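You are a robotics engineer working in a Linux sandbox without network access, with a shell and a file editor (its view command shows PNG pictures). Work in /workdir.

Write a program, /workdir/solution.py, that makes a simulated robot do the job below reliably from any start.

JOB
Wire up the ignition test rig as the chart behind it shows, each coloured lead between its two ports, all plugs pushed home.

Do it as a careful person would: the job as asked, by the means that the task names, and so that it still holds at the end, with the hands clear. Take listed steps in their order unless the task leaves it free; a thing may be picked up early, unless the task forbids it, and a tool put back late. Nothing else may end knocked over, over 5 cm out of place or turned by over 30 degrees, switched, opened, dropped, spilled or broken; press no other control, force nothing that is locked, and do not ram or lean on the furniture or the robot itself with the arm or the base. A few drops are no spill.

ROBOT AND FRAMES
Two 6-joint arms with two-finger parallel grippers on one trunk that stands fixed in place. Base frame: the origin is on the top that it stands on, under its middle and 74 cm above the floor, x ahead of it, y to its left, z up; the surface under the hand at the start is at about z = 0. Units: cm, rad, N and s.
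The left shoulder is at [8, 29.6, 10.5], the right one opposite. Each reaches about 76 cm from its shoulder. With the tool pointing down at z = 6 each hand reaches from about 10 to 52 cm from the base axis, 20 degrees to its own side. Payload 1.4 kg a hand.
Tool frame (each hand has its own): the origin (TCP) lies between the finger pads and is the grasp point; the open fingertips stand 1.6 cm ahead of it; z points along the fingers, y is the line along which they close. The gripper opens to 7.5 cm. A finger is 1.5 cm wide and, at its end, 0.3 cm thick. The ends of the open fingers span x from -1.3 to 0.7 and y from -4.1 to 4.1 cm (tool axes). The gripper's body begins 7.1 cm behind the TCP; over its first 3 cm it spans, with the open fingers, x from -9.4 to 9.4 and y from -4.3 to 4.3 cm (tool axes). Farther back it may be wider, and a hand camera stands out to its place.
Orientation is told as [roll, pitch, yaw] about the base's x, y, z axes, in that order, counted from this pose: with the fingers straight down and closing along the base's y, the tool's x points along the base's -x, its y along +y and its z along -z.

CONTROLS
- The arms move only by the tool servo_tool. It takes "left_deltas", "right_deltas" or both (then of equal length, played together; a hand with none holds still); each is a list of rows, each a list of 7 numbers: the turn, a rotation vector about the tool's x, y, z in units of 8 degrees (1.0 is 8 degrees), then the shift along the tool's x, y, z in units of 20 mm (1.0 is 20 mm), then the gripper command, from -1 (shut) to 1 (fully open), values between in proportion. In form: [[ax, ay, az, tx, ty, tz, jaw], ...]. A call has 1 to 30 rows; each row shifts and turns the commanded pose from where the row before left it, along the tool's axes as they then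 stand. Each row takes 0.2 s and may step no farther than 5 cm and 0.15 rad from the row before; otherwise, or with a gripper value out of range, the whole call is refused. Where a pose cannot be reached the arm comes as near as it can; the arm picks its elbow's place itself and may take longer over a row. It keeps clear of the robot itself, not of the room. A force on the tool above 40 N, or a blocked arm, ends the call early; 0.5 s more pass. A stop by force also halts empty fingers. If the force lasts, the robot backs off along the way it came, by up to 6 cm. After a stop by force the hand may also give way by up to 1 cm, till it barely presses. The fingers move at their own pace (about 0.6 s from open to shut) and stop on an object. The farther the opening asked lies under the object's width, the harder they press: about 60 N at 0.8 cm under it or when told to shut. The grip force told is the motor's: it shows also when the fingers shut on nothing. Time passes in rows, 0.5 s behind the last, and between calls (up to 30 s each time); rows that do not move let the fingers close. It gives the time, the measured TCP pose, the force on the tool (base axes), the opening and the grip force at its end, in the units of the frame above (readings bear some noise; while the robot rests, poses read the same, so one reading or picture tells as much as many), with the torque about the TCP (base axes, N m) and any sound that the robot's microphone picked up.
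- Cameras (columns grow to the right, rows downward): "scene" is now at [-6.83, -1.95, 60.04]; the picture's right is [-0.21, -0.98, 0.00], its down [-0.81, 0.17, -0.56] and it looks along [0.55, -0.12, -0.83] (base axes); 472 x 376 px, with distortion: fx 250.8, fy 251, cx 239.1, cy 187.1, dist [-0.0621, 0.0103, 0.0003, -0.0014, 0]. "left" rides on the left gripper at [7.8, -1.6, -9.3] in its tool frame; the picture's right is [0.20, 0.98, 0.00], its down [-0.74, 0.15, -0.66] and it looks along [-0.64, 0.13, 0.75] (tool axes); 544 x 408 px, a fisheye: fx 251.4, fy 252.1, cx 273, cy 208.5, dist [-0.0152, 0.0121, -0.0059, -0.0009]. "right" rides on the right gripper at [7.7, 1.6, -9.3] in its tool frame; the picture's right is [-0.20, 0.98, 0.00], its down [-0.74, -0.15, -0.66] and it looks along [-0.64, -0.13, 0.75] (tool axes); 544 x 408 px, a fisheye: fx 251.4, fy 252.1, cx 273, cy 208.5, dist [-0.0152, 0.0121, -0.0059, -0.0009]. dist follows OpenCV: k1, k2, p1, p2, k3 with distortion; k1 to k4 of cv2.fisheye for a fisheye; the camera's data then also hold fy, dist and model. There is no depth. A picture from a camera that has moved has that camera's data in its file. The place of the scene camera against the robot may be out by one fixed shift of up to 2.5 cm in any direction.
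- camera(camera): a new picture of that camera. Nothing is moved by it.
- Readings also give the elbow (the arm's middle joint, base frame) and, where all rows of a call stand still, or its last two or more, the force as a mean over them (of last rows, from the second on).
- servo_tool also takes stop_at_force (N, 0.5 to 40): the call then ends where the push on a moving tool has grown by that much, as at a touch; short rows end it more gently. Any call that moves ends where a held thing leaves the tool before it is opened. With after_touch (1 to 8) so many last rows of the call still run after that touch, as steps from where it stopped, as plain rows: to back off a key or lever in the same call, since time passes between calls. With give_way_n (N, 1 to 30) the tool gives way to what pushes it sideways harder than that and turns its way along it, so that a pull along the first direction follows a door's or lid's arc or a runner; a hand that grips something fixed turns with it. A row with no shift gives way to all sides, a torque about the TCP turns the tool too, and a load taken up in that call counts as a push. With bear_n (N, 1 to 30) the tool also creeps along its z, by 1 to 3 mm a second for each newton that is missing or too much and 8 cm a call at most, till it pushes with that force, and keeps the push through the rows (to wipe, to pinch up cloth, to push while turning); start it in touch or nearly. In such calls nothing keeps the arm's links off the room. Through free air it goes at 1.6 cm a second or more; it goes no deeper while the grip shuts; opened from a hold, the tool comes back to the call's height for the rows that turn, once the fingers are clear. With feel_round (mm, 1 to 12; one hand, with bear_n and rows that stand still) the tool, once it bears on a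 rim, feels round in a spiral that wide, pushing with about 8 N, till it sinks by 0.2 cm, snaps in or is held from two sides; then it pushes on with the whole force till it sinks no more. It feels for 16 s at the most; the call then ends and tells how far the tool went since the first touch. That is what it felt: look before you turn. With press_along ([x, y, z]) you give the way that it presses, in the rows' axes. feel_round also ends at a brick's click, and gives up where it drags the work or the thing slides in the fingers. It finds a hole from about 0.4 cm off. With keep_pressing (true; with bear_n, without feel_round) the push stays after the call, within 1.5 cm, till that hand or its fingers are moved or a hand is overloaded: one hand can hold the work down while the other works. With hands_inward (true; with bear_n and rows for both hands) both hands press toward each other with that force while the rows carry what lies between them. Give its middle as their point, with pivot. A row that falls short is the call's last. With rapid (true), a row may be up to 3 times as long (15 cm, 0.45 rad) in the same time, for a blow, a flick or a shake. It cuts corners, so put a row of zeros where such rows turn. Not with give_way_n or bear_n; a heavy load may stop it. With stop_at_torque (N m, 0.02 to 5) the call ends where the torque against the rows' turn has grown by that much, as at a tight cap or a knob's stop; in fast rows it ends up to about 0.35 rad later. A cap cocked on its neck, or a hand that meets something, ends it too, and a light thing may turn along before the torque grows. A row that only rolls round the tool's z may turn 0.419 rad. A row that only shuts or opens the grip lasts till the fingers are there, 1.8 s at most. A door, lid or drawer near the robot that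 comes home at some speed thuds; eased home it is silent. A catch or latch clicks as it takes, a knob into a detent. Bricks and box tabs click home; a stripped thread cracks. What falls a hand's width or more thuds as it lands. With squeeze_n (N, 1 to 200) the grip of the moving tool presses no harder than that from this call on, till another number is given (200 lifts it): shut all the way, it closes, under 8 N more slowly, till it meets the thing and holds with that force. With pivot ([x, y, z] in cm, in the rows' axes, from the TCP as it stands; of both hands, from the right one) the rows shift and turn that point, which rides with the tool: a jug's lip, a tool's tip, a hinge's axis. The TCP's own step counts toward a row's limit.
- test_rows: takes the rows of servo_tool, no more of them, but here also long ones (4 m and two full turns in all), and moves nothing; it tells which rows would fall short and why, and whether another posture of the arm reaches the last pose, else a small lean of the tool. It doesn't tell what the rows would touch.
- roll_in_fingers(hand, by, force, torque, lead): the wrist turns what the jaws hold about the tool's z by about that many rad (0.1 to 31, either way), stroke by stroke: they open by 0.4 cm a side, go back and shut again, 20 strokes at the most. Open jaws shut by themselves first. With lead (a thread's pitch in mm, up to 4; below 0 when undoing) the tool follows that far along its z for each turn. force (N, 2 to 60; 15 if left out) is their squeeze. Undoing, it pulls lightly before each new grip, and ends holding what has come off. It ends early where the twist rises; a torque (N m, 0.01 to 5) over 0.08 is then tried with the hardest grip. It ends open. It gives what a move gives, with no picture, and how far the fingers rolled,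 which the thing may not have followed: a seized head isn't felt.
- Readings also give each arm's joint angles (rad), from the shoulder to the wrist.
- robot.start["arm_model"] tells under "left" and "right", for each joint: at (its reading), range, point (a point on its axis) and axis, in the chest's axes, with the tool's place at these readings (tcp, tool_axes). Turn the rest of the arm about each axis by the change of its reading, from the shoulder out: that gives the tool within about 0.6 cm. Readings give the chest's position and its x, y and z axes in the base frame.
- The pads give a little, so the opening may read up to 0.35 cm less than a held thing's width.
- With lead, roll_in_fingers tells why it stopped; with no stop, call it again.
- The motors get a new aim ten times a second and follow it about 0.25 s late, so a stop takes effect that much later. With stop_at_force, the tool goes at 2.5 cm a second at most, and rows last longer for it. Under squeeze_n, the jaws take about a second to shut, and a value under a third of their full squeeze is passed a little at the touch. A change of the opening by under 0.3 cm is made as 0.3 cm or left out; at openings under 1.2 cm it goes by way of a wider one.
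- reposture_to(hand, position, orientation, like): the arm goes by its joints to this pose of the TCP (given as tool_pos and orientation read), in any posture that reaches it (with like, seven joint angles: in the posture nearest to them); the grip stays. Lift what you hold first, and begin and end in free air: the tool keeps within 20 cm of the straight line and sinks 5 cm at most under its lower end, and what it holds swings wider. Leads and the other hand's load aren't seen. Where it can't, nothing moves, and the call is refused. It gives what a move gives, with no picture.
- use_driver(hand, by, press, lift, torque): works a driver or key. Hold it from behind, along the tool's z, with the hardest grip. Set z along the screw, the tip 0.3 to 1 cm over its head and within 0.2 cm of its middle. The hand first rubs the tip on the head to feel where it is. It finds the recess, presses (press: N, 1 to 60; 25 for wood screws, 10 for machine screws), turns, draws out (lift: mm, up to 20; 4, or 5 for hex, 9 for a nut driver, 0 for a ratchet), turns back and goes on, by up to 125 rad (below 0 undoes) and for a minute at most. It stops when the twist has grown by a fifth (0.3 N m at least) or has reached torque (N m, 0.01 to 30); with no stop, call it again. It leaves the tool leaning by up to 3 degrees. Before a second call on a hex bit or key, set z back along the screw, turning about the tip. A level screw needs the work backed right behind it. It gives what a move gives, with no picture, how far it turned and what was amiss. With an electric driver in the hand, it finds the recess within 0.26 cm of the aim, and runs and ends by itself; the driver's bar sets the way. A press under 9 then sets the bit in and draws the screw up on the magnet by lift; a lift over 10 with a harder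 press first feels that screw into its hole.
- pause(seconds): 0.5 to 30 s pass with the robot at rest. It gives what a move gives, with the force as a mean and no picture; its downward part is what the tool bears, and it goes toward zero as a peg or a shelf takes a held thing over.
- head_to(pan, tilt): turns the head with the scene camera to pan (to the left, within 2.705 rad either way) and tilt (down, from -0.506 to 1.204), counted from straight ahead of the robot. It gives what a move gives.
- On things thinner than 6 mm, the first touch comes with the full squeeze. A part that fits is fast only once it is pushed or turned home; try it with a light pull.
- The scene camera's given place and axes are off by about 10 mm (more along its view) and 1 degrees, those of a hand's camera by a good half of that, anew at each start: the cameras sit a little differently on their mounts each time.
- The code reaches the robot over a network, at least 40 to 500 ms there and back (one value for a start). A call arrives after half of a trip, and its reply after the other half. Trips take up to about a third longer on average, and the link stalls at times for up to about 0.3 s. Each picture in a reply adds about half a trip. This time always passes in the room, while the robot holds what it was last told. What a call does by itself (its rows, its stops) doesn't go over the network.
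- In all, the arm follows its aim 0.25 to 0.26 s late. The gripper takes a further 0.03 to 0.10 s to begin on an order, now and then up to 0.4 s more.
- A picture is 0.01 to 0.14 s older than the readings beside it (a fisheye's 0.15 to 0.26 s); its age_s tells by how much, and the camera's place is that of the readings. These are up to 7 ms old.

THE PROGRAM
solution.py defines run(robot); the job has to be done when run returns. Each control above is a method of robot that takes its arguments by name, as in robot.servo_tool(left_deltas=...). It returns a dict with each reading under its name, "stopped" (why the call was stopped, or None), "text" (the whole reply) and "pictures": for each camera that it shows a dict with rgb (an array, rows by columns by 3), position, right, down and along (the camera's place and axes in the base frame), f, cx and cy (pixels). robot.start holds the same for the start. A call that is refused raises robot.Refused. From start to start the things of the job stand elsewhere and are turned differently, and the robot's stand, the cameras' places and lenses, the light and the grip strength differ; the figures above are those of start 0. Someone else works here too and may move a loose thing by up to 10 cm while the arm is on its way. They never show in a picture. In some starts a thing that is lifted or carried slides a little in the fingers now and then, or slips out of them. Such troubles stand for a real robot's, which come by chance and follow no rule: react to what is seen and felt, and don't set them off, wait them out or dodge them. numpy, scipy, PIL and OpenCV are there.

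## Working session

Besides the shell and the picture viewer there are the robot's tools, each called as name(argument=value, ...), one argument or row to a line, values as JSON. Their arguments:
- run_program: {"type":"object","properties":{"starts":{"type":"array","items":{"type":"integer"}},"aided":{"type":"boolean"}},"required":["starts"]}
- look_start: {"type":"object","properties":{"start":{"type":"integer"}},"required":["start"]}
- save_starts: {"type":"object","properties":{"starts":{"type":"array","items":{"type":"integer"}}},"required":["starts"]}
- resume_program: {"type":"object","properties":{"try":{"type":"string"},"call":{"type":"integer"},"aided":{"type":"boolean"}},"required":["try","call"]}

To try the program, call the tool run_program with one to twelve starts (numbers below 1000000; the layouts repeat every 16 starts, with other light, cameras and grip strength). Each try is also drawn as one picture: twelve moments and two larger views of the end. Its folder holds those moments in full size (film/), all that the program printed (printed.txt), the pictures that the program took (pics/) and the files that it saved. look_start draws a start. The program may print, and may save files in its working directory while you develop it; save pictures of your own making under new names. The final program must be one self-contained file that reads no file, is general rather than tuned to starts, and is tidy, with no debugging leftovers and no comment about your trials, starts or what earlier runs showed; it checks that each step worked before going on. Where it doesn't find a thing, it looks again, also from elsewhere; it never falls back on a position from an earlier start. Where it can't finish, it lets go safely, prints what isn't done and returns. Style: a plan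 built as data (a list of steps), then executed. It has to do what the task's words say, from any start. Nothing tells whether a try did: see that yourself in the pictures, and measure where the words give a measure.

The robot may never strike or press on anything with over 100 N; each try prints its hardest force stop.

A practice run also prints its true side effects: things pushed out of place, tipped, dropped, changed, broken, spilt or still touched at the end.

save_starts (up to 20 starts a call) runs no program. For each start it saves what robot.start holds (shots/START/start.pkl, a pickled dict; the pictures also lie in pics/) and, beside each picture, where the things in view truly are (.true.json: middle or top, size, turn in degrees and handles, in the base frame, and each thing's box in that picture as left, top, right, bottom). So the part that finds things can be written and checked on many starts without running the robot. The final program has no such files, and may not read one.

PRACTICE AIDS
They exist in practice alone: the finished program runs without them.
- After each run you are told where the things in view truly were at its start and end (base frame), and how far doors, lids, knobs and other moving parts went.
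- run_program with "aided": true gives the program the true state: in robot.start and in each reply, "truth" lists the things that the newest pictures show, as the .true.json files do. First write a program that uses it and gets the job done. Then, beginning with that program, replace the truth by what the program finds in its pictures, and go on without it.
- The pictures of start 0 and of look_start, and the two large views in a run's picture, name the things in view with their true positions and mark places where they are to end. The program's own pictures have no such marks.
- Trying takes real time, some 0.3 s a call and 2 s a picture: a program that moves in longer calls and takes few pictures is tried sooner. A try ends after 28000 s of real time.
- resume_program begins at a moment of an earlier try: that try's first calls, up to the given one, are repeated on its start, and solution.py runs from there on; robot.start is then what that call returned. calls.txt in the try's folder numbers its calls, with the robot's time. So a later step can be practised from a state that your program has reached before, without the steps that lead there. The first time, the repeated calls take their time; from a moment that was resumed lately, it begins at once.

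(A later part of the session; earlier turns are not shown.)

```bash
cd /workdir/src; cat a_head.py b_view.py
```

```text
"""Wire up the ignition test rig with the right arm.

Lengths are in cm, angles in rad unless a name says degrees. A pose is a 4 x 4 matrix. Things are
placed in the rig frame: its origin is on the bench under the STOP port, x runs to the right along
the fronts of the modules, y into them and z up. A plug's frame has its origin in the middle of the
body and y along the pin.
"""
from collections import namedtuple
from contextlib import suppress

import cv2
import numpy as np
from scipy import ndimage, optimize
from scipy.spatial.transform import Rotation

# The chart: each lead with its two ports. STOP stays empty.
CHART = {
    "red": ("KEY BATT", "BATTERY PLUS"),
    "yellow": ("KEY OUT", "UNIT FEED"),
    "green": ("UNIT COIL", "COIL UNIT"),
    "white": ("COIL SPARK", "TESTER PLUG"),
}
PAIRS = [("white", "green"), ("red", "yellow")]  # an inner lead, and the one that runs around it
NEIGHBOUR = dict(PAIRS + [pair[::-1] for pair in PAIRS])

# The build of the rig, of a plug and of the fingers.
PORTS = {"KEY OUT": -31.0, "KEY BATT": -27.0, "BATTERY PLUS": -16.0, "UNIT FEED": -3.8,
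         "UNIT STOP": 0.0, "UNIT COIL": 3.8, "TESTER PLUG": 14.5, "COIL SPARK": 25.5,
         "COIL UNIT": 29.5}
PORT_HEIGHT = 4.22
LABEL_HEIGHT = 1.7
Module = namedtuple("Module", "colour middle width top highest")
MODULES = [Module("grey", -29.0, 8.2, 7.0, 11.0), Module("black", -16.0, 11.0, 9.2, 10.2),
           Module("blue", 0.0, 11.8, 7.0, 8.2), Module("yellow", 14.5, 7.4, 7.0, 10.5),
           Module("red", 27.5, 8.2, 7.0, 11.0)]
MODULE_DEPTH = 7.0
PLATE = 0.6  # the thickness of the plate under the modules
PLATE_EDGE = -1.0
BODY = np.array([0.6, 1.3, 0.6])  # half sizes
BODY_ROUNDING = 0.15
PIN_LENGTH = 1.4
SLEEVE_RADIUS = 0.37
FINGERTIP = np.array([0.5, 0, 1.6])  # the corner nearest to the camera, in the tool frame
FINGER_OUTLINES = np.array([  # wide open, as the hand's camera sees them
    [[-2.83, 3.75, -1.58], [-0.65, 3.71, 1.49], [0.5, 3.75, 1.6], [0.73, 3.93, 1.36],
     [0.84, 4.37, -1.45], [1.15, 5.51, -4.75]],
    [[-2.73, -3.74, -1.15], [-0.55, -3.74, 1.58], [0.5, -3.75, 1.6], [0.75, -3.86, 1.37],
     [1.16, -3.97, -1.78], [1.72, -4.75, -5.38]]])
WIDE, NARROW, SHUT = 7.5, 2.5, 0.0  # openings

RIGHT, AHEAD, UP = np.eye(3)


class Trouble(Exception):
    """A step did not work."""


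# ---------------------------------------------------------------- geometry

def pose(position=(0, 0, 0), turn=(0, 0, 0)):
    """The pose at a position, turned by a rotation vector."""
    result = np.eye(4)
    result[:3, :3] = cv2.Rodrigues(np.array(turn, float))[0]
    result[:3, 3] = position
    return result


def inverse(frame):
    return np.linalg.inv(frame)


def place(frame, points):
    return np.asarray(points, float) @ frame[:3, :3].T + frame[:3, 3]


def turn_of(matrix):
    return Rotation.from_matrix(matrix[:3, :3]).as_rotvec()


def nudged(frame, change):
    """A pose shifted and turned about its own origin, along the axes that it is given in."""
    result = pose(frame[:3, 3] + change[:3], change[3:6])
    result[:3, :3] = result[:3, :3] @ frame[:3, :3]
    return result


def shifted(frame, shift):
    return pose(shift) @ frame


def difference(frame, other):
    """The change that nudges the other pose onto the first."""
    return np.r_[frame[:3, 3] - other[:3, 3], turn_of(frame[:3, :3] @ other[:3, :3].T)]


def apart(frame, other):
    return np.linalg.norm(frame[:3, 3] - other[:3, 3])


def stance(x, y, z, tilt, yaw=0, roll=0):
    """A pose of the hand with its camera behind it. From straight down the fingers are tilted
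    forward, rolled about y and turned to the left, by degrees."""
    turn = Rotation.from_euler("xyz", [tilt, roll, yaw], degrees=True).as_matrix()
    return pose((x, y, z), turn_of(turn @ -np.array([AHEAD, RIGHT, UP]).T))


def unit(vectors):
    return vectors / (np.linalg.norm(vectors, axis=-1, keepdims=True) + 1e-12)


def grid(*axes):
    """All combinations of the values of the axes, one to a row."""
    return np.stack(np.meshgrid(*map(np.atleast_1d, axes), indexing="ij"), -1).reshape(-1, len(axes))


def climb(score, start, spread, rounds=12, count=300):
    """The values near start that score best, by the cross-entropy method, and their score."""
    random = np.random.default_rng(0)
    mean, covariance = np.array(start, float), np.diag(np.square(spread))
    for _ in range(rounds):
        trials = random.multivariate_normal(mean, covariance, count)
        best = trials[np.argsort(-score(trials))[:count // 8]]
        mean, covariance = best.mean(0), 0.75 * np.cov(best.T) + 0.25 * covariance
    return mean, float(score(mean[None])[0])


class Kinematics:
    """The right arm as its readings tell it, in the base frame."""

    JOINTS = [0, 1, 3, 4, 5, 6]
    STIFFNESS = np.array([200, 200, 200, 15.5, 13.5, 16])  # N m / rad
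    MOST_GIVE = 0.32  # a joint that gives way by much more counts as blocked
    LEAST_BEND = 0.55  # of the elbow, which has to follow small moves near full stretch

    def __init__(self, start):
        model, chest = start["arm_model"]["right"], np.array(start["chest position"])
        self.at, self.range, points, axes = (
            np.array(model[key], float)[self.JOINTS] for key in ("at", "range", "point", "axis"))
        self.range[2, 0] = self.LEAST_BEND
        self.points, self.axes = points + chest, unit(axes)
        self.tool = pose(model["tcp"] + chest, turn_of(np.array(model["tool_axes"]).T))

    def forward(self, angles):
        """The tool's pose and its Jacobian."""
        frame, points, axes = np.eye(4), [], []
        for point, axis, angle in zip(self.points, self.axes, angles - self.at):
            points.append(place(frame, point))
            axes.append(frame[:3, :3] @ axis)
            step = pose(turn=axis * angle)
            step[:3, 3] = point - step[:3, :3] @ point
            frame = frame @ step
        tool = frame @ self.tool
        return tool, np.hstack([np.cross(axes, tool[:3, 3] - points), axes]).T

    def solve(self, goal):
        """The joint angles for a pose, and how far they are from the nearest end of a range."""
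        angles, weight = self.at.copy(), np.repeat([1.0, 20.0], 3)
        for _ in range(40):
            tool, jacobian = self.forward(angles)
            error, jacobian = weight * difference(goal, tool), weight[:, None] * jacobian
            if np.linalg.norm(error) < 0.01:
                return angles, min(np.min(angles - self.range[:, 0]),
                                   np.min(self.range[:, 1] - angles))
            step = np.linalg.solve(jacobian.T @ jacobian + 0.5 * np.eye(6), jacobian.T @ error)
            angles += step * min(1, 0.5 / np.abs(step).max())
        return angles, -1.0

    def pushing(self, goal, force):
        """The pose to command so that the soft joints, given way, press with a force at goal."""
        angles = self.solve(goal)[0]
        tool, jacobian = self.forward(angles)
        give = jacobian[:3].T @ force / 100 / self.STIFFNESS
        give /= max(1, np.abs(give).max() / self.MOST_GIVE)
        return nudged(goal, difference(self.forward(angles + give)[0], tool))


# ---------------------------------------------------------------- pictures

class View:
    """A picture with its lens. told is the camera's pose as read, in the base frame, and pose
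    the best estimate of it in the rig frame."""

    def __init__(self, picture):
        self.fisheye = picture["model"] == "fisheye"
        self.focal = np.array([picture["f"], picture["fy"]])
        self.centre = np.array([picture["cx"], picture["cy"]])
        self.dist = np.array(picture["dist"])
        axes = np.array([picture["right"], picture["down"], picture["along"]]).T
        self.told = pose(picture["position"], turn_of(axes))
        self.pose = self.told
        rgb = picture["rgb"].astype(np.float32)
        plain = rgb[(np.ptp(rgb, axis=2) < 0.3 * rgb.max(2)) & (rgb.min(2) > 50)]
        self.rgb = rgb / (np.median(plain, axis=0) if len(plain) else np.float32(128))
        self.layers = {}

    def lens(self, local):
        """The pixels of points in the camera's frame."""
        k, across = self.dist, np.hypot(local[..., 0], local[..., 1]) + 1e-9
        if self.fisheye:
            angle = np.arctan2(across, local[..., 2])
            square = np.minimum(angle, 1.3) ** 2
            radius = angle * (1 + square * (k[0] + square * (k[1] + square * (k[2] + square * k[3]))))
        else:
            radius = across / np.maximum(local[..., 2], across / 2)
            radius = radius * (1 + radius ** 2 * (k[0] + radius ** 2 * k[1]))
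        return local[..., :2] * (radius / across)[..., None] * self.focal + self.centre

    def pixels(self, points, camera=None):
        camera = self.pose if camera is None else camera
        return self.lens((points - camera[:3, 3]) @ camera[:3, :3])

    def shows(self, points, margin=0):
        """Whether points lie within the picture."""
        pixels, size = self.pixels(points), np.array(self.rgb.shape[1::-1])
        inside = np.all((pixels > margin) & (pixels < size - 1 - margin), -1)
        reach = size[0] / 2 - 6 - margin if self.fisheye else np.inf
        return inside & (np.linalg.norm(pixels - size / 2, axis=-1) < reach)

    def layer(self, colour):
        """How strongly each pixel has a colour, in units of the picture's usual brightness."""
        if colour not in self.layers:
            red, green, blue = np.moveaxis(self.rgb, 2, 0)
            self.layers[colour] = {
                "red": lambda: red - np.maximum(green, blue) - 0.5 * np.abs(green - blue),
                "yellow": lambda: np.minimum(red, green) - blue - 0.5 * np.abs(red - green),
                "green": lambda: green - np.maximum(red, blue),
                "blue": lambda: blue - 0.7 * red - 0.3 * green,
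                "white": lambda: self.rgb.min(2),
                "bright": lambda: self.rgb.max(2),
            }[colour]()
        return self.layers[colour]


def sample(image, pixels, outside=0.0):
    """An image's values at pixels that need not be whole."""
    return ndimage.map_coordinates(image, [pixels[..., 1], pixels[..., 0]], order=1, cval=outside)


def peak(values):
    """The index of the highest value along the last axis, refined by a parabola."""
    index = np.clip(values.argmax(-1), 1, values.shape[-1] - 2)[..., None]
    low, mid, high = (np.take_along_axis(values, index + i, -1)[..., 0] for i in (-1, 0, 1))
    return index[..., 0] + np.clip((high - low) / np.maximum(4 * mid - 2 * (low + high), 1e-9), -1, 1)


def outline(half, rounding, eyes, count):
    """Where a rounded box ends as seen from each of some eyes, in the box's frame: count points
    on each edge, their outward normals and weights, which are zero for edges that don't bound it."""
    corners, along = [], []
    for axis in range(3):
        spans = [[-1.0, 1.0]] * 3
        spans[axis] = (np.arange(count) + 0.5) * 2 / count - 1
        corners.append(grid(*spans))
        along.append(np.tile(np.eye(3)[axis], (4 * count, 1)))
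    corners, along = np.vstack(corners), np.vstack(along)
    inner, sides = corners * (half - rounding), np.sign(corners) * (1 - along)
    sight = unit(eyes[:, None] - inner)
    facing = sight * sides
    bounding = (facing.max(-1) > 0) & (facing.min(-1) < 0)
    normals = np.cross(along, sight)
    weights = bounding * np.linalg.norm(normals, axis=-1) * (along @ half)
    normals = unit(normals) * np.sign(np.sum(normals * sides, -1, keepdims=True))
    return inner + rounding * normals, normals, weights / weights.sum(1, keepdims=True)


def looked_up(view, image, cameras, points):
    """An image's values at points, for many poses of the camera among these points."""
    return sample(image, view.lens((points - cameras[:, None, :3, 3]) @ cameras[:, :3, :3]))


def rig_likeness(view):
    """A function that tells, for many poses of the camera, how well the rig's colours match."""
    bright = view.layer("bright")
    maps = {colour: np.clip(4 * view.layer(colour) / (bright + 0.2) - 0.5, 0, 1)
            for colour in ("red", "yellow", "blue")}
    maps["paper"] = np.clip(4 * view.layer("white") - 5, 0, 1)
    maps = {colour: cv2.GaussianBlur(image, (0, 0), 2) for colour, image in maps.items()}
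    bench = grid(np.linspace(-32, 32, 12), [-3.0, -6.0], 0)

    def likeness(cameras):
        total = -2 * looked_up(view, maps["paper"], cameras, bench).mean(1)
        for module in MODULES[2:]:
            half = np.array([module.width, MODULE_DEPTH, module.top - PLATE]) / 2
            middle = np.array([module.middle, half[1], PLATE + half[2]])
            points, normals, weights = outline(half, 0.2, cameras[:, :3, 3] - middle, 3)
            for offset, gain in ((-2.0, 0.5), (-0.7, 0.5), (0.7, -0.5)):
                probes = middle + points + offset * normals
                values = looked_up(view, maps[module.colour], cameras, probes)
                total += gain * np.sum(weights * values, 1)
        return total
    return likeness


def poses(values):
    """Many poses from rows of a position and a rotation vector."""
    result = np.tile(np.eye(4), (len(values), 1, 1))
    result[:, :3, :3] = Rotation.from_rotvec(values[:, 3:6]).as_matrix()
    result[:, :3, 3] = values[:, :3]
    return result


def spot_rig(view):
    """The rig's rough pose in the base frame from its colours alone, or None."""
    likeness = rig_likeness(view)

    def score(values):
        full = np.zeros((len(values), 6))
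        full[:, [0, 1, 5]] = values
        return likeness(inverse(poses(full)) @ view.told)

    trials = grid(np.arange(10, 70, 3.0), np.arange(-50, 50, 3.0), np.radians(np.arange(-135, 45, 9)))
    starts = trials[np.argsort(-score(trials))[:5]]
    best, value = max((climb(score, start, [2, 2, 0.1], 8, 120) for start in starts),
                      key=lambda found: found[1])
    note("rig", best, value)  #D
    return pose([*best[:2], 0], [0, 0, best[2]]) if value > 0.9 else None


def match_colours(view):
    """The camera's pose in the rig frame, from the rig's colours and a rough view.pose."""
    likeness, spread = rig_likeness(view), np.array([2.5, 2.5, 1.0, 0.05, 0.05, 0.07])

    def score(values):
        cameras = poses(values)
        cameras[:, :3, :3] = cameras[:, :3, :3] @ view.pose[:3, :3]
        cameras[:, :3, 3] += view.pose[:3, 3]
        return likeness(cameras) - 0.01 * np.sum(np.square(values / spread), 1)

    return nudged(view.pose, climb(score, np.zeros(6), spread, 20, 400)[0])


FACE_STEP = 0.05
Mark = namedtuple("Mark", "point pattern")


def face_patch(view, point, half_width, half_height):
    """The modules' fronts around a point as seen from straight ahead, with rows running up."""
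    x, z = (FACE_STEP * np.arange(-half, half + 1) for half in (half_width, half_height))
    points = point + grid(z, x, 0)[:, [1, 2, 0]].reshape(len(z), len(x), 3)
    return sample(view.layer("white"), view.pixels(points)).astype(np.float32)


def port_point(port):
    return np.array([PORTS[port], 0, PORT_HEIGHT])


def ring_mark(port):
    """A port as a mark: a bright ring around a dark hole."""
    radius = np.hypot(*np.mgrid[-13:14, -13:14]) * FACE_STEP
    front = 0.7 if port.startswith("KEY") else 0.15
    pattern = np.select([radius < 0.24, radius < 0.54], [0.0, 1.0], front).astype(np.float32)
    return Mark(port_point(port), cv2.GaussianBlur(pattern, (0, 0), 2))


def label_marks(view, module):
    """Pieces of the name that is printed low on a module, as marks."""
    count = int(module.width // 2.4)
    points = grid(module.middle + 2.2 * (np.arange(count) - (count - 1) / 2), 0, LABEL_HEIGHT)
    marks = [Mark(point, face_patch(view, point, 24, 15)) for point in points if view.shows(point, 25)]
    strokes = [np.abs(np.diff(mark.pattern)).mean() for mark in marks]
    return [mark for mark, amount in zip(marks, strokes) if amount > 0.3 * max(strokes)]


def find_mark(view, mark, reach):
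    """The pixel of a mark within reach of where it is expected, or None."""
    sight = mark.point - view.pose[:3, 3]
    if sight[1] < 0.45 * np.linalg.norm(sight) or sight @ sight > 60 * sight[1]:
        return None
    margin = int(reach / FACE_STEP)
    half_height, half_width = np.array(mark.pattern.shape) // 2
    patch = face_patch(view, mark.point, half_width + margin, half_height + margin)
    scores = cv2.matchTemplate(patch, mark.pattern, cv2.TM_CCOEFF_NORMED)
    row, column = np.unravel_index(scores.argmax(), scores.shape)
    if not 0.75 < scores[row, column] <= 1 or min(row, column) == 0 or max(row, column) == 2 * margin:
        return None
    shift = np.array([peak(scores[row]) - margin, 0, peak(scores[:, column]) - margin])
    return view.pixels(mark.point + FACE_STEP * shift)
```

```bash
cd /workdir/src; cat c_plug.py d_bear.py
```

```text
def edge_near(image, pixels, normals, reach):
    """How far along each normal the image falls most steeply, and how steeply. In an image with
    colours any change counts."""
    lines = pixels[:, None] + np.arange(-reach - 1, reach + 1.1, 0.5)[:, None] * normals[:, None]
    profiles = np.array([sample(plane, lines, np.nan) for plane in cv2.split(image)])
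    falls = np.nan_to_num(profiles[..., :-4] - profiles[..., 4:])
    falls = falls[0] if len(falls) == 1 else np.linalg.norm(falls, axis=0)
    return 0.5 * peak(falls) - reach, np.maximum(falls.max(1), 0)


def fit_edges(shapes, spread, reaches=(3, 2, 2)):
    """The small change that lays outlines on their edges. Each shape is an image and a function of
    the change that gives the outline's pixels, pixels just outside of them and weights."""
    change = np.zeros(len(spread))
    for reach in reaches:
        edges = []
        for image, shape in shapes:
            pixels, outside, weights = shape(change)
            normals = unit(outside - pixels)
            offsets, falls = edge_near(image, pixels, normals, reach)
            usual = np.quantile(falls[weights > 0], 0.6) + 1e-6
            trust = np.sqrt(weights / weights.max()) * np.minimum(falls / usual, 1)
            edges.append((pixels + offsets[:, None] * normals, normals * trust[:, None]))

        def errors(values):
            gaps = np.concatenate([np.sum((shape(values)[0] - found) * normals, 1) / 0.6
                                   for (_, shape), (found, normals) in zip(shapes, edges)])
            return np.r_[np.sign(gaps) * np.sqrt(np.log1p(gaps ** 2)), values / spread]

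        change = optimize.least_squares(errors, change, x_scale=spread, max_nfev=10).x
    return change


def plug_layer(view, colour):
    """An image that is high on things of a lead's colour, and a mask of them."""
    if colour != "white":
        return view.layer(colour), view.layer(colour) > 0.2 * view.layer("bright") + 0.03
    white = view.layer("white")
    small = cv2.resize(white, None, fx=1 / 8, fy=1 / 8, interpolation=cv2.INTER_AREA)
    small = ndimage.median_filter(np.where(small < 0.5, 1, small), 9)
    bench = cv2.resize(small, white.shape[::-1]) + 0.05
    least = np.maximum(1.2 * bench, 0.62 * view.layer("bright"))
    return np.maximum(white / bench - 0.8, 0), white > least


def top_outline(count):
    """The edges of a plug's top face, in the form of an outline seen from above."""
    points, normals, weights = outline(BODY, BODY_ROUNDING, np.array([[0, 0, 100.0]]), count)
    return points + BODY_ROUNDING * (0.7 * UP - 0.3 * normals), normals, weights


def plug_outline(view, plug):
    return outline(BODY, BODY_ROUNDING, place(inverse(plug), [view.pose[:3, 3]]), 8)


def sleeve_outline():
    """The upper half of the circle where the black sleeve meets the plug's body."""
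    angles = np.linspace(0, np.pi, 10)
    normals = np.stack([np.cos(angles), 0 * angles, np.sin(angles)], -1)[None]
    return SLEEVE_RADIUS * normals - BODY[1] * AHEAD, normals, np.ones((1, len(angles)))


def refine_plug(view, plug, spread, *parts):
    """A plug's pose with outlines laid on the edges of images; each part is an image followed by
    an outline. The spread of the pose is given in its own axes."""
    def shape(points, normals, weights):
        points, normals, weights = (each[weights > 0] for each in (points, normals, weights))

        def seen(change):
            moved = plug @ pose(change[:3], change[3:])
            return (*view.pixels(place(moved, [points, points + 0.1 * normals])), weights)
        return seen

    change = fit_edges([(image, shape(*lines)) for image, *lines in parts], np.array(spread))
    return plug @ pose(change[:3], change[3:])


def plug_likeness(view, mask, plugs, margin):
    """For many poses of a plug, how well a blurred mask fills its top and ends at its outline."""
    cameras = inverse(plugs) @ view.pose
    points, normals, weights = top_outline(4)
    inside = looked_up(view, mask, cameras, points - (margin - 0.15) * normals) @ weights[0]
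    points, normals, weights = outline(BODY, BODY_ROUNDING, cameras[:, :3, 3], 4)
    return inside - np.sum(weights * looked_up(view, mask, cameras, points + margin * normals), 1)


def lying(values):
    """The poses of plugs on the bench, from rows of x, y and the turn from pointing at the rig."""
    full = np.zeros((len(values), 6))
    full[:, [0, 1, 5]], full[:, 2] = values, BODY[2]
    return poses(full)


def tail_likeness(view, image, plug):
    """How much the plug's rear end looks like one: the black sleeve, then the lead."""
    def values(layer, *axes):
        return sample(layer, view.pixels(place(plug, grid(*axes))))

    bright = view.layer("bright")
    bench = np.median(values(bright, [-1.2, 1.2], [-1.7, -2.3], -0.6)) + 0.02
    dark = 1 - values(bright, [-0.15, 0.15], [-1.7, -2.0], 0.1).mean() / bench
    floor = np.median(values(image, [-1.5, 1.5], [-2, 0, 2], -0.6))
    body = values(image, 0, [-0.6, 0, 0.6], 0.6).mean() - floor
    lead = values(image, np.linspace(-0.5, 0.5, 6), [-2.7, -3.1, -3.6, -4.2], 0).reshape(6, 4).max(0)
    lead = np.sort(lead)[-2:].mean() - floor
    room = place(plug, -2.7 * AHEAD)[1] < PLATE_EDGE
    return max(dark, -0.5) + room * np.clip(1.7 * lead / max(body, 0.05), 0, 1)


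Sighting = namedtuple("Sighting", "pose sure pixel_size")


def alike(plug, other, within):
    """Whether two poses of plugs are within a distance and point the same way."""
    return apart(plug, other) < within and plug[:3, 1] @ other[:3, 1] > 0.9


def spot_plugs(view, colour, known=()):
    """The plugs of a colour that lie on the bench before the rig. Less has to show of one where
    its pose is known."""
    image, mask = plug_layer(view, colour)
    x, y = np.arange(-55, 55, 0.25), np.arange(-40, -0.9, 0.25)
    points = grid(x, y, BODY[2]).reshape(len(x), len(y), 3)
    distances = np.linalg.norm(points - view.pose[:3, 3], axis=2)
    pixel_sizes = distances / view.focal[0]
    depth = cv2.distanceTransform(mask.astype(np.uint8), cv2.DIST_L2, 5)
    in_view = view.shows(points, 8) & (view.pose[2, 3] > 0.3 * distances)
    thickness = sample(depth, view.pixels(points)) * pixel_sizes * in_view
    blobs, count = ndimage.label(thickness > 0.33 + 0.2 * pixel_sizes)
    thickest = ndimage.maximum(thickness, blobs, np.arange(count + 1))
    thickness = cv2.GaussianBlur(thickness, (0, 0), 1.5) * (blobs > 0) * (thickest[blobs] < 1.5)
    mask = cv2.GaussianBlur(mask.astype(np.float32), (0, 0), 0.7)
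    found = []
    for _ in range(16):
        cell = np.unravel_index(thickness.argmax(), thickness.shape)
        if thickness[cell] <= 0:
            break
        thickness[np.linalg.norm(points - points[cell], axis=2) < 2.2] = 0

        def score(values, margin=0.15 + 0.7 * pixel_sizes[cell]):
            return plug_likeness(view, mask, lying(values), margin)

        around = np.array([-0.8, -0.4, 0, 0.4, 0.8])
        trials = grid(points[cell][0] + around, points[cell][1] + around, np.arange(12) * np.pi / 12)
        scores = score(trials)
        if scores.max() < 0.45:
            continue
        best, likeness = climb(score, trials[scores.argmax()], [0.25, 0.25, 0.15], 5, 64)
        plug = lying(best[None])[0]
        parts = [(image, *plug_outline(view, plug))] + [(image, *top_outline(8))] * (colour == "white")
        plug = refine_plug(view, plug, [1, 1, 0.001, 0.001, 0.001, 0.3], *parts)
        ways = [plug, plug @ pose(turn=(0, 0, np.pi))]
        credits = np.array([any(alike(way, each, 1) for each in known) for way in ways])
        tails = credits + [tail_likeness(view, image, way) for way in ways]
        plug, likeness = ways[tails.argmax()], likeness + 0.2 * credits.any()
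        note("   cand", colour, plug[:2, 3], np.degrees(turn_of(plug)[2]), likeness, tails)  #D
        sure = (likeness > 0.7 and tails.max() > 0.9 and np.ptp(tails) > 0.4
                and pixel_sizes[cell] < 0.125)
        if (sure or likeness > 0.82 and np.ptp(tails) > 0.2) and in_the_open(view, plug):
            found.append(Sighting(plug, sure, pixel_sizes[cell]))
    return found


def in_the_open(view, plug):
    """Whether a plug lies well within a picture, off the plate and not in line with a port."""
    beside_ports = [port_point(port) - 1.6 * AHEAD - view.pose[:3, 3] for port in PORTS]
    misses = np.linalg.norm(np.cross(beside_ports, unit(plug[:3, 3] - view.pose[:3, 3])), axis=1)
    return (view.shows(place(plug, grid([-0.6, 0.6], [-3, 2], 0))).all()
            and plug[1, 3] < PLATE_EDGE and misses.min() > 0.8)


def distinct(sightings):
    """Of the sightings of each plug, the best."""
    kept = []
    for sighting in sorted(sightings, key=lambda each: (not each.sure, each.pixel_size)):
        if all(apart(sighting.pose, other.pose) > (1.3 if sighting.sure else 2.5) for other in kept):
            kept.append(sighting)
    return kept


def covered(view, colour, points):
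    """Whether a lead is seen at each of some points."""
    return sample(plug_layer(view, colour)[1].astype(np.float32), view.pixels(points)) > 0.5


def clutter(view, colours, spots):
    """For spots on the bench, how much of the room that a plug needs is taken by some leads."""
    room = grid(np.arange(-2, 2.1, 0.2), np.arange(-3, 2.1, 0.2), 0.4) + spots[:, None]
    taken = sum(covered(view, colour, room) for colour in colours)
    return np.mean(taken + 0.1 * ~view.shows(room), 1)


def pieces_at(mask, other):
    """How many pieces of a mask, longer than a plug, touch another mask. A cell is a millimetre."""
    labels = ndimage.label(mask)[0]
    touching = labels[ndimage.binary_dilation(other, iterations=3)]
    return sum(label in touching and np.hypot(*labels[box].shape) > 40
               for label, box in enumerate(ndimage.find_objects(labels), 1))


def hinders(view, outer, inner):
    """Whether a lead lies on another, which then shows in more pieces, or else before its ports."""
    left, right = sorted(PORTS[port] for port in CHART[inner])
    x, y = np.arange(left - 20, right + 25, 0.1), np.arange(-30, -3, 0.1)
    points = grid(x, y, 0.4).reshape(len(x), len(y), 3)
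    around, within = (covered(view, colour, points) for colour in (outer, inner))
    cuts = pieces_at(within, around) - pieces_at(around, within)
    before = around[(x > left - 1) & (x < right + 1)][:, y > -10]
    note("   hinders", outer, inner, cuts, before.sum())  #D
    return cuts > 0 if cuts else before.sum() > 100


def flanked(view, plug, colour):
    """Whether another lead runs along a side of a plug of a colour that lies on the bench."""
    across = np.linspace(0.65, 1.25, 7)
    strips = place(plug, grid(np.r_[-across, across], np.linspace(-1.2, 1, 12), -0.4))
    taken = sum(covered(view, other, strips) for other in set(CHART) - {colour})
    return taken.reshape(2, len(across), -1).any(1).mean(1).max() > 0.8


def carries(view, plug, colour):
    """Whether a lead of a colour hangs across the plug in the fingers. More has to show of the
    white one, since the rings, the labels and the chart are white too."""
    beside = grid(np.arange(0.7, 1.8, 0.1), 0.5, np.arange(-0.6, 1.7, 0.1))
    shares = [covered(view, colour, place(plug, beside * (side, 1, 1))).mean() for side in (-1, 1)]
    return min(shares) > (0.12 if colour == "white" else 0.01)


# How a plug looks: the least share of its colour that counts, the least likeness, and parts, each
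# of points in its frame and of what it adds to the likeness if they have that colour.
Pattern = namedtuple("Pattern", "share likeness parts")
FROM_ABOVE = Pattern(0.1, 0.2, [
    (grid([-0.48, 0.48], [-1.18, -0.6, 0, 0.6, 1.18], 0.55), 1),  # the top
    (grid([-0.12, 0.12], [-1.4, -1.7], 0.15), -0.5)])  # the black sleeve
FROM_BEHIND = Pattern(0.3, 1.1, [
    (grid([-0.4, 0.4], [-1, -0.3, 0.4, 1.1], BODY[2]), 0.3),  # the top, which may shine
    (np.insert([(0.47, 0.15), (0.42, 0.42), (0, 0.48), (-0.42, 0.42), (-0.45, 0), (-0.42, -0.42),
                (-0.1, -0.48)], 1, -BODY[1], axis=1), 1),  # the rear face
    (np.array([(0.18, -1.3, 0.15), (0, -1.3, 0.2), (-0.2, -1.3, 0.1), (-0.22, -1.3, -0.1),
               (0, -2.1, 0.33), (-0.33, -2.1, 0)]), -1),  # the black sleeve
    (grid([-0.06, 0], -2.4, [0, 0.1]), 0.5)])  # the start of the lead


def match_plug(view, colour, pattern, guess, play):
    """The rough pose of a plug within play of guess (across, along, up, pitch and roll), or None."""
    layer = cv2.GaussianBlur(view.layer(colour), (0, 0), 0.7)
    inside = place(guess, grid([-0.4, 0, 0.4], [-1.2, -0.6, 0, 0.6], [-0.5, 0, 0.5]))
    level = max(np.quantile(sample(layer, view.pixels(inside)), 0.85), 0.1)
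    mask = np.clip(4 * (layer / level - (0.3 if colour == "white" else pattern.share)), 0, 1)

    def moved(values):
        changes = poses(np.c_[values, np.zeros(len(values))])
        return guess @ pose(-BODY[1] * AHEAD) @ changes @ pose(BODY[1] * AHEAD)

    def score(values):
        cameras = inverse(moved(values)) @ view.pose
        points, normals, weights = outline(BODY, BODY_ROUNDING, cameras[:, :3, 3], 4)
        total = -np.sum(weights * looked_up(view, mask, cameras, points + 0.17 * normals), 1)
        for part, gain in pattern.parts:
            total += gain * looked_up(view, mask, cameras, part).mean(1)
        return total - 0.01 * np.sum(np.square(values / play), 1)

    best, likeness = climb(score, np.zeros(5), play, 9, 320)
    note("   match", colour, "level", level, "coarse", best[:3], np.degrees(best[3:]), "like", likeness)  #D
    return moved(best[None])[0] if likeness > pattern.likeness else None


def fit_held(view, colour, plug, across, along):
    """A held plug's pose laid on the edges in a picture. One finger hides its left side."""
    points, normals, weights = plug_outline(view, plug)
    top = normals[..., 2] > 0.3
    return refine_plug(view, plug, [across, along, 0.2 + along / 4, 0.05, 0.005, 0.002],
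                       (view.rgb, points, normals, weights * top),
                       (view.layer(colour), points, normals, weights * ~top * (normals[..., 0] > -0.5)),
                       (-view.layer("bright"), *sleeve_outline()))


def find_held(view, colour, guess):
    """The pose of the plug between the fingers, or None."""
    for play in ([0.01, 0.03, 0.2, 0.08, 0.002], [0.1, 0.5, 0.4, 0.25, 0.002]):
        plug = match_plug(view, colour, FROM_BEHIND, guess, play)
        if plug is not None:
            return fit_held(view, colour, plug, 0.03, 0.12)
    return None


def check_depth(view, colour, plug):
    """A held plug's pose, put right if its size in the picture shows it much nearer or farther."""
    free = fit_held(view, colour, fit_held(view, colour, plug, 0.1, 1.5), 0.1, 1.5)
    note("   depth", (inverse(plug) @ free)[1, 3])  #D
    return free if apart(free, plug) > 0.5 else plug


def find_plugged(view, colour, guess):
    """The pose of the plug in a port, however far it is in, or None."""
    plug = match_plug(view, colour, FROM_ABOVE, guess, [0.002, 0.4, 0.03, 0.02, 0.4])
    if plug is None:
        return None
    return refine_plug(view, plug, [0.05, 0.3, 0.03, 0.02, 0.1, 0.02],
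                       (view.layer(colour), *plug_outline(view, plug)))


def find_mount(views, mount):
    """The camera's pose against the fingers, from pictures in which they are wide open."""
    points, normals = [], []
    for corners, side in zip(FINGER_OUTLINES, (-1, 1)):
        for start, end, count in zip(corners, corners[1:], (10, 3, 2, 6, 8)):
            points += list(np.linspace(start, end, 2 * count + 1)[1::2])
            normals += [side * unit(np.cross(end - start, mount[:3, 3] - start))] * count
    points, normals, view = np.array(points), np.array(normals), views[0]
    dark = np.mean([-np.log(each.layer("bright") + 0.15) for each in views], 0)
    blurred = cv2.GaussianBlur(dark, (0, 0), 1)

    def score(shifts):
        cameras = poses(np.c_[shifts, 0 * shifts]) @ mount
        inside, outside = (looked_up(view, blurred, cameras, points + offset * normals)
                           for offset in (-0.2, 0.2))
        return np.clip(inside - outside, -0.2, 0.5).mean(1)

    trials = grid(*[np.arange(-2.25, 2.3, 0.25)] * 3)
    shift, contrast = climb(score, trials[score(trials).argmax()], [0.15] * 3, 6, 100)
    if contrast < 0.25:
        raise Trouble("the fingers are not seen")
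    rough = shifted(mount, shift)

    def shape(change):
        camera = nudged(rough, change)
        return *view.pixels(np.array([points, points + 0.1 * normals]), camera), np.ones(len(points))

    change = fit_edges([(dark, shape)], np.repeat([0.5, 0.008], 3), (4, 2, 2))
    note("mount", shift, contrast, change[:3], np.degrees(change[3:]))  #D
    return nudged(rough, change)

class Bearings:
    """Where the right hand truly is in the rig frame, learnt from what its camera sees of the rig.

    The values are the rig's place and turn in the base frame, the errors of the six joint readings
    and the camera's error against the tool as read."""

    SPREAD = np.r_[5, 5, 0.2, np.radians([0.5, 0.7, 0.7, 1.5, 1.5, 2]), [0.7] * 3, np.radians([3] * 3)]
    PLAY = np.r_[[0.12] * 3, np.radians([0.3] * 3)]  # of the camera, from one picture to the next
    BLUR = 0.3  # px

    def __init__(self, arm, rig, mount):
        self.arm, self.told_mount, self.mount = arm, mount, mount
        self.prior = np.r_[rig[:2, 3], turn_of(rig)[2], np.zeros(12)]
        self.values = self.prior.copy()
        self.marks = [ring_mark(port) for port in PORTS]
        self.records = []

    def rig(self, values=None):
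        x, y, turn = (self.values if values is None else values)[:3]
        return pose((x, y, 0), (0, 0, turn))

    def camera(self, told, jacobian, values):
        """The camera's pose in the rig frame for a pose of the tool as read."""
        tool = nudged(told, jacobian @ values[3:9])
        return inverse(self.rig(values)) @ tool @ pose(values[9:12], values[12:15]) @ self.told_mount

    def jacobian(self, told):
        return self.arm.forward(self.arm.solve(told)[0])[1]

    def hand(self, told):
        """The hand's true pose in the rig frame for a pose of the tool as read."""
        return self.camera(told, self.jacobian(told), self.values) @ inverse(self.mount)

    def reading(self, hand):
        """The pose of the tool as read for a true pose of the hand in the rig frame."""
        told = self.rig() @ hand
        for _ in range(3):
            told = told @ inverse(self.hand(told)) @ hand
        return told

    def expect(self, view):
        """Give a picture of the hand's camera the pose that the readings suggest."""
        told = view.told @ inverse(self.told_mount)
        view.pose = self.camera(told, self.jacobian(told), self.values)

    def fix(self, view, reach=0.8, looseness=1.0):
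        """Correct a picture's pose by the marks that it shows, and give those that agree."""
        seen = [(mark.point, find_mark(view, mark, reach)) for mark in self.marks]
        seen = [(point, pixel) for point, pixel in seen if pixel is not None]
        while len(seen) > 1:
            points, pixels = map(np.array, zip(*seen))

            def errors(change):
                gaps = view.pixels(points, nudged(view.pose, change)) - pixels
                return np.r_[gaps.ravel() / self.BLUR, change / self.PLAY / looseness]

            result = optimize.least_squares(errors, np.zeros(6), x_scale=self.PLAY, loss="soft_l1",
                                            f_scale=2)
            misfits = np.linalg.norm(result.fun[:-6].reshape(-1, 2), axis=1) * self.BLUR
            if misfits.max() < 1.2:
                view.pose = nudged(view.pose, result.x)
                return seen
            del seen[misfits.argmax()]
        return []

    def learn(self, view, seen):
        """Add the marks seen in a picture to what is known, and fit the values anew."""
        points, pixels = map(np.array, zip(*seen))
        sway = np.array([(view.pixels(points, nudged(view.pose, change)) - view.pixels(points)).ravel()
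                         for change in np.diag(self.PLAY)])
        scatter = np.linalg.cholesky(sway.T @ sway + self.BLUR ** 2 * np.eye(pixels.size))
        told = view.told @ inverse(self.told_mount)
        self.records.append((view, told, self.jacobian(told), points, pixels, inverse(scatter)))

        def errors(values):
            gaps = []
            for view, told, jacobian, points, pixels, weights in self.records:
                camera = self.camera(told, jacobian, values)
                gaps.append(weights @ (view.pixels(points, camera) - pixels).ravel())
            return np.concatenate(gaps + [(values - self.prior) / self.SPREAD])

        self.values = optimize.least_squares(errors, self.values, x_scale=self.SPREAD).x
```

```bash
cd /workdir/src; cat e_hand.py
```

```text
# ---------------------------------------------------------------- the hand

IN_REACH = "every row is in reach"


def told_pose(reply):
    """The tool's pose as read, in the base frame."""
    turn = Rotation.from_euler("xyz", reply["right_orientation"]).as_matrix()
    return pose(reply["right_tool_pos"], turn_of(turn @ np.diag([-1.0, 1, -1])))


def clears_rig(hand, plugged):
    """Whether the fingers and the gripper stay off the modules and the plugs in some ports."""
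    edges = [np.linspace([0.7 * end, side, 1.6], [8.5 * end, 3 * side, -7.1], 19)
             for end in (-1, 1) for side in (-1.5, 0, 1.5)]
    x, y, z = place(hand, np.vstack(edges)).T
    front = -0.3 if hand[2, 3] < 4 else 0.3
    hits = [(np.abs(x - each.middle) < each.width / 2 + 1) & (y > front) & (z < each.highest + 0.5)
            for each in MODULES]
    hits += [(np.abs(x - PORTS[port]) < 0.6) & (y > -3.6) & (z < PORT_HEIGHT + 0.6)
             for port in plugged]
    return not np.any(hits)


def approach(goal, start):
    """Poses that lead to a goal from a shift away."""
    return [shifted(goal, share * start) for share in (1, 0.75, 0.5, 0.25, 0)]


class Hand:
    """The right hand, moved and watched in the rig frame."""

    TRAVEL_HEIGHT = 8.5
    CROSSING = stance(-5, -9, 11, 25)  # free on all sides, for ways that cannot be straight
    MOST_TRIM = np.repeat([0.9, 0.04], 3)  # of a command against its goal
    MOST_LAG = np.repeat([0.5, 0.025], 3)  # of the tool against its command, in free air

    def __init__(self, robot, bearings, plugged):
        self.robot, self.bearings, self.plugged = robot, bearings, plugged
        self.told = self.command = told_pose(robot.start)
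        self.asked_opening, self.opening = WIDE, robot.start["right_opening"]
        self.error = np.zeros(6)  # of the bearings, where the hand looked last
        self.sag = np.zeros(3)  # from the tool to its command, where the hand settled last
        self.load = 0.0  # the force on the tool as read, in N
        self.snapped = False
        self.view = None  # the picture of the last look

    def where(self):
        return nudged(self.bearings.hand(self.told), self.error)

    def rows(self, commands, step):
        """The rows that lead through commanded poses in steps no longer than step."""
        rows = []
        for start, end in zip([self.command, *commands], commands):
            change = inverse(start) @ end
            shift, turn = change[:3, 3], turn_of(change)
            count = 1 + int(max(np.linalg.norm(shift), 25 * np.linalg.norm(turn)) / step)
            for index in range(count):
                row = np.r_[turn / np.radians(8), shift @ pose(turn=turn * index / count)[:3, :3] / 2]
                rows.append([*map(float, row / count), 2 * self.asked_opening / WIDE - 1])
        return rows

    def servo(self, rows, **options):
        """Run rows, and tell whether the tool stopped at a touch that was asked for."""
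        try:
            reply = self.robot.servo_tool(right_deltas=rows, **options)
        except self.robot.Refused as refusal:
            self.command = self.told
            raise Trouble("a move was refused") from refusal
        self.told, self.opening = told_pose(reply), reply["right_opening"]
        self.load = np.linalg.norm(reply["right_wrist_force"])
        self.snapped |= "snap" in str(reply.get("heard"))
        touched = "lies on the row's line" in reply["text"]
        if (reply["stopped"] and not touched) or "out of reach" in reply["text"]:
            self.command = self.told
            note("STOP", [l for l in reply["text"].split("\n") if "stopped" in l or "reach" in l])  #D
            raise Trouble("the arm was stopped")
        return touched

    def play(self, commands, step=3.0, rest=2):
        """Run through commanded poses and rest for some rows."""
        rows = self.rows([*commands, *[commands[-1]] * rest], step)
        for first in range(0, len(rows), 30):
            self.servo(rows[first:first + 30])
        self.command = commands[-1]

    def catch_up(self):
        """Forget what the arm could not follow of the command, as the robot does without a word."""
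        lag = difference(self.command, self.told)
        if np.any(np.abs(lag) > self.MOST_LAG): note("   LAG", lag[:3], np.degrees(lag[3:]))  #D
        self.command = nudged(self.told, np.clip(lag, -self.MOST_LAG, self.MOST_LAG))

    def set_opening(self, opening, shift=(0, 0, 0)):
        self.asked_opening = opening
        self.play([shifted(self.command, shift)], rest=4)

    def reaches(self, goal):
        return (clears_rig(goal, self.plugged)
                and self.bearings.arm.solve(self.bearings.reading(goal))[1] > 0.02)

    def above(self, low):
        """A pose lifted to the height of travel, and drawn off the rig and toward the crossing."""
        shift = 2 * unit((self.CROSSING - low)[:3, 3] * [1, 1, 0]) * (low[2, 3] < self.TRAVEL_HEIGHT - 1)
        shift[1:] = min(shift[1], -6 - low[1, 3]), max(self.TRAVEL_HEIGHT - low[2, 3], 0)
        return shifted(low, shift)

    def verdict(self, commands):
        """What the robot tells of a way through commanded poses, without moving."""
        rows = next(rows for step in 2 * 1.3 ** np.arange(20)
                    if len(rows := self.rows(commands, step)) <= 30)
        return self.robot.test_rows(right_deltas=rows)["text"]

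    def slide(self, goal):
        """Go straight to a pose nearby, if the arm can, and can rise from there."""
        commands = [self.bearings.reading(each) for each in (goal, self.above(goal))]
        if not self.reaches(goal) or IN_REACH not in self.verdict(commands):
            return False
        self.play(commands[:1], 1.0, 0)
        return True

    def travel(self, goal, *onward):
        """Go over the things on the bench to a pose, if the arm can, and can go on through the
        poses onward with room to spare."""
        if not all(self.reaches(each) for each in (goal, *onward)):
            return False
        leaving, arriving = self.above(self.where()), self.above(goal)
        spare = [shifted(each, (side, -0.6, -1)) for each in onward[::-2] for side in (-0.6, 0.6)]
        for way in ([leaving, arriving, goal], [leaving, self.CROSSING, arriving, goal]):
            commands = [self.bearings.reading(each) for each in (*way, *onward, *spare)]
            verdict = self.verdict(commands)
            if IN_REACH in verdict:
                self.error = np.zeros(6)
                self.play(commands[:len(way)], 2.0 if self.asked_opening == SHUT else 3.5)
                self.catch_up()
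                return True
            if "no clear posture" in verdict:
                break
        return False

    def rise(self):
        """Lift the hand along the planes of its pads, and then to the height of travel."""
        here = self.where()
        if here[2, 3] < self.TRAVEL_HEIGHT - 1:
            self.steer(shifted(here, 2 * unit(UP - here[2, 1] * here[:3, 1])))
        if apart(self.above(self.where()), self.where()) > 0.5:
            self.steer(self.above(self.where()), 3)

    def come_free(self):
        """Head for the crossing, as far as the arm gets."""
        for move in (self.rise, lambda: self.play([self.bearings.reading(self.CROSSING)])):
            with suppress(Trouble):
                move()
        self.catch_up()

    def steer(self, goal, step=1.5):
        """Move by what is missing to a pose nearby."""
        aim = nudged(self.bearings.hand(self.command), difference(goal, self.where()))
        trim = np.clip(difference(aim, goal) + self.error, -self.MOST_TRIM, self.MOST_TRIM)
        self.play([self.bearings.reading(nudged(goal, trim - self.error))], step)

    def settle(self, goal, tolerance, weights=(1, 1, 1)):
        """Steer in free air till the joints' friction leaves no more than tolerance."""
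        for _ in range(6):
            self.steer(goal)
            e = difference(self.where(), goal); t = difference(self.command, self.told)  #D
            note("      settle", e[:3], np.degrees(e[3:]), "trim", t[:3])  #D
            if np.linalg.norm(difference(goal, self.where())[:3] * weights) < tolerance:
                break
        self.sag = difference(self.command, self.told)[:3]

    def touch_down(self, height):
        """Sink till the hand rests lightly at about a height, and tell how far above it that is.
        The joints' friction can pass for a touch, so one that comes early is tried harder."""
        left = np.inf
        for force in (4, 8, 12, 16):
            end = shifted(self.command, (height - 0.5 - self.where()[2, 3]) * UP)
            if self.servo(self.rows([end], 0.2)[:30], stop_at_force=force):
                end[2, 3] = self.told[2, 3]
            self.command = end
            self.catch_up()
            before, left = left, self.where()[2, 3] - height
            note("      touch", force, left, str(LAST["stopped"])[:18])  #D
            if left < 0.42 or (before - left < 0.1 and force > 8):
                break
        relief = self.told[2, 3] + self.sag[2] + 0.08 - self.command[2, 3]
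        self.play([shifted(self.command, relief * UP)])
        return left

    def push(self, goal, force, offsets):
        """Press toward the rig with a force, in line with a pose but for offsets across and up.
        A little of the force goes downward, which eases the wrist."""
        commands, vector = [], self.bearings.rig()[:3, :3] @ (force * (AHEAD - 0.12 * UP))
        for across, up in offsets:
            aim = shifted(goal, (across, self.where()[1, 3] - goal[1, 3], up))
            reading = self.bearings.reading(nudged(aim, -self.error))
            commands += [shifted(self.bearings.arm.pushing(reading, vector), self.sag)] * 3
        self.play(commands, 1.5, 0)
        e = difference(self.where(), goal); note("   push", force, self.snapped, e[:3], np.degrees(e[3:]), self.opening, LAST.get("right_wrist_force"))  #D

    def picture(self):
        view = View(self.robot.camera(camera="right")["pictures"]["right"])
        self.told = view.told @ inverse(self.bearings.told_mount)
        self.bearings.expect(view)
        return view

    def look(self):
        """A picture with its pose; what it tells of the hand's place is kept."""
        view = self.view = self.picture()
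        seen = self.bearings.fix(view)
        self.error = difference(view.pose @ inverse(self.bearings.mount), self.bearings.hand(self.told))
        note("   look", len(seen), self.error[:3], np.degrees(self.error[3:]))  #D
        return view
```

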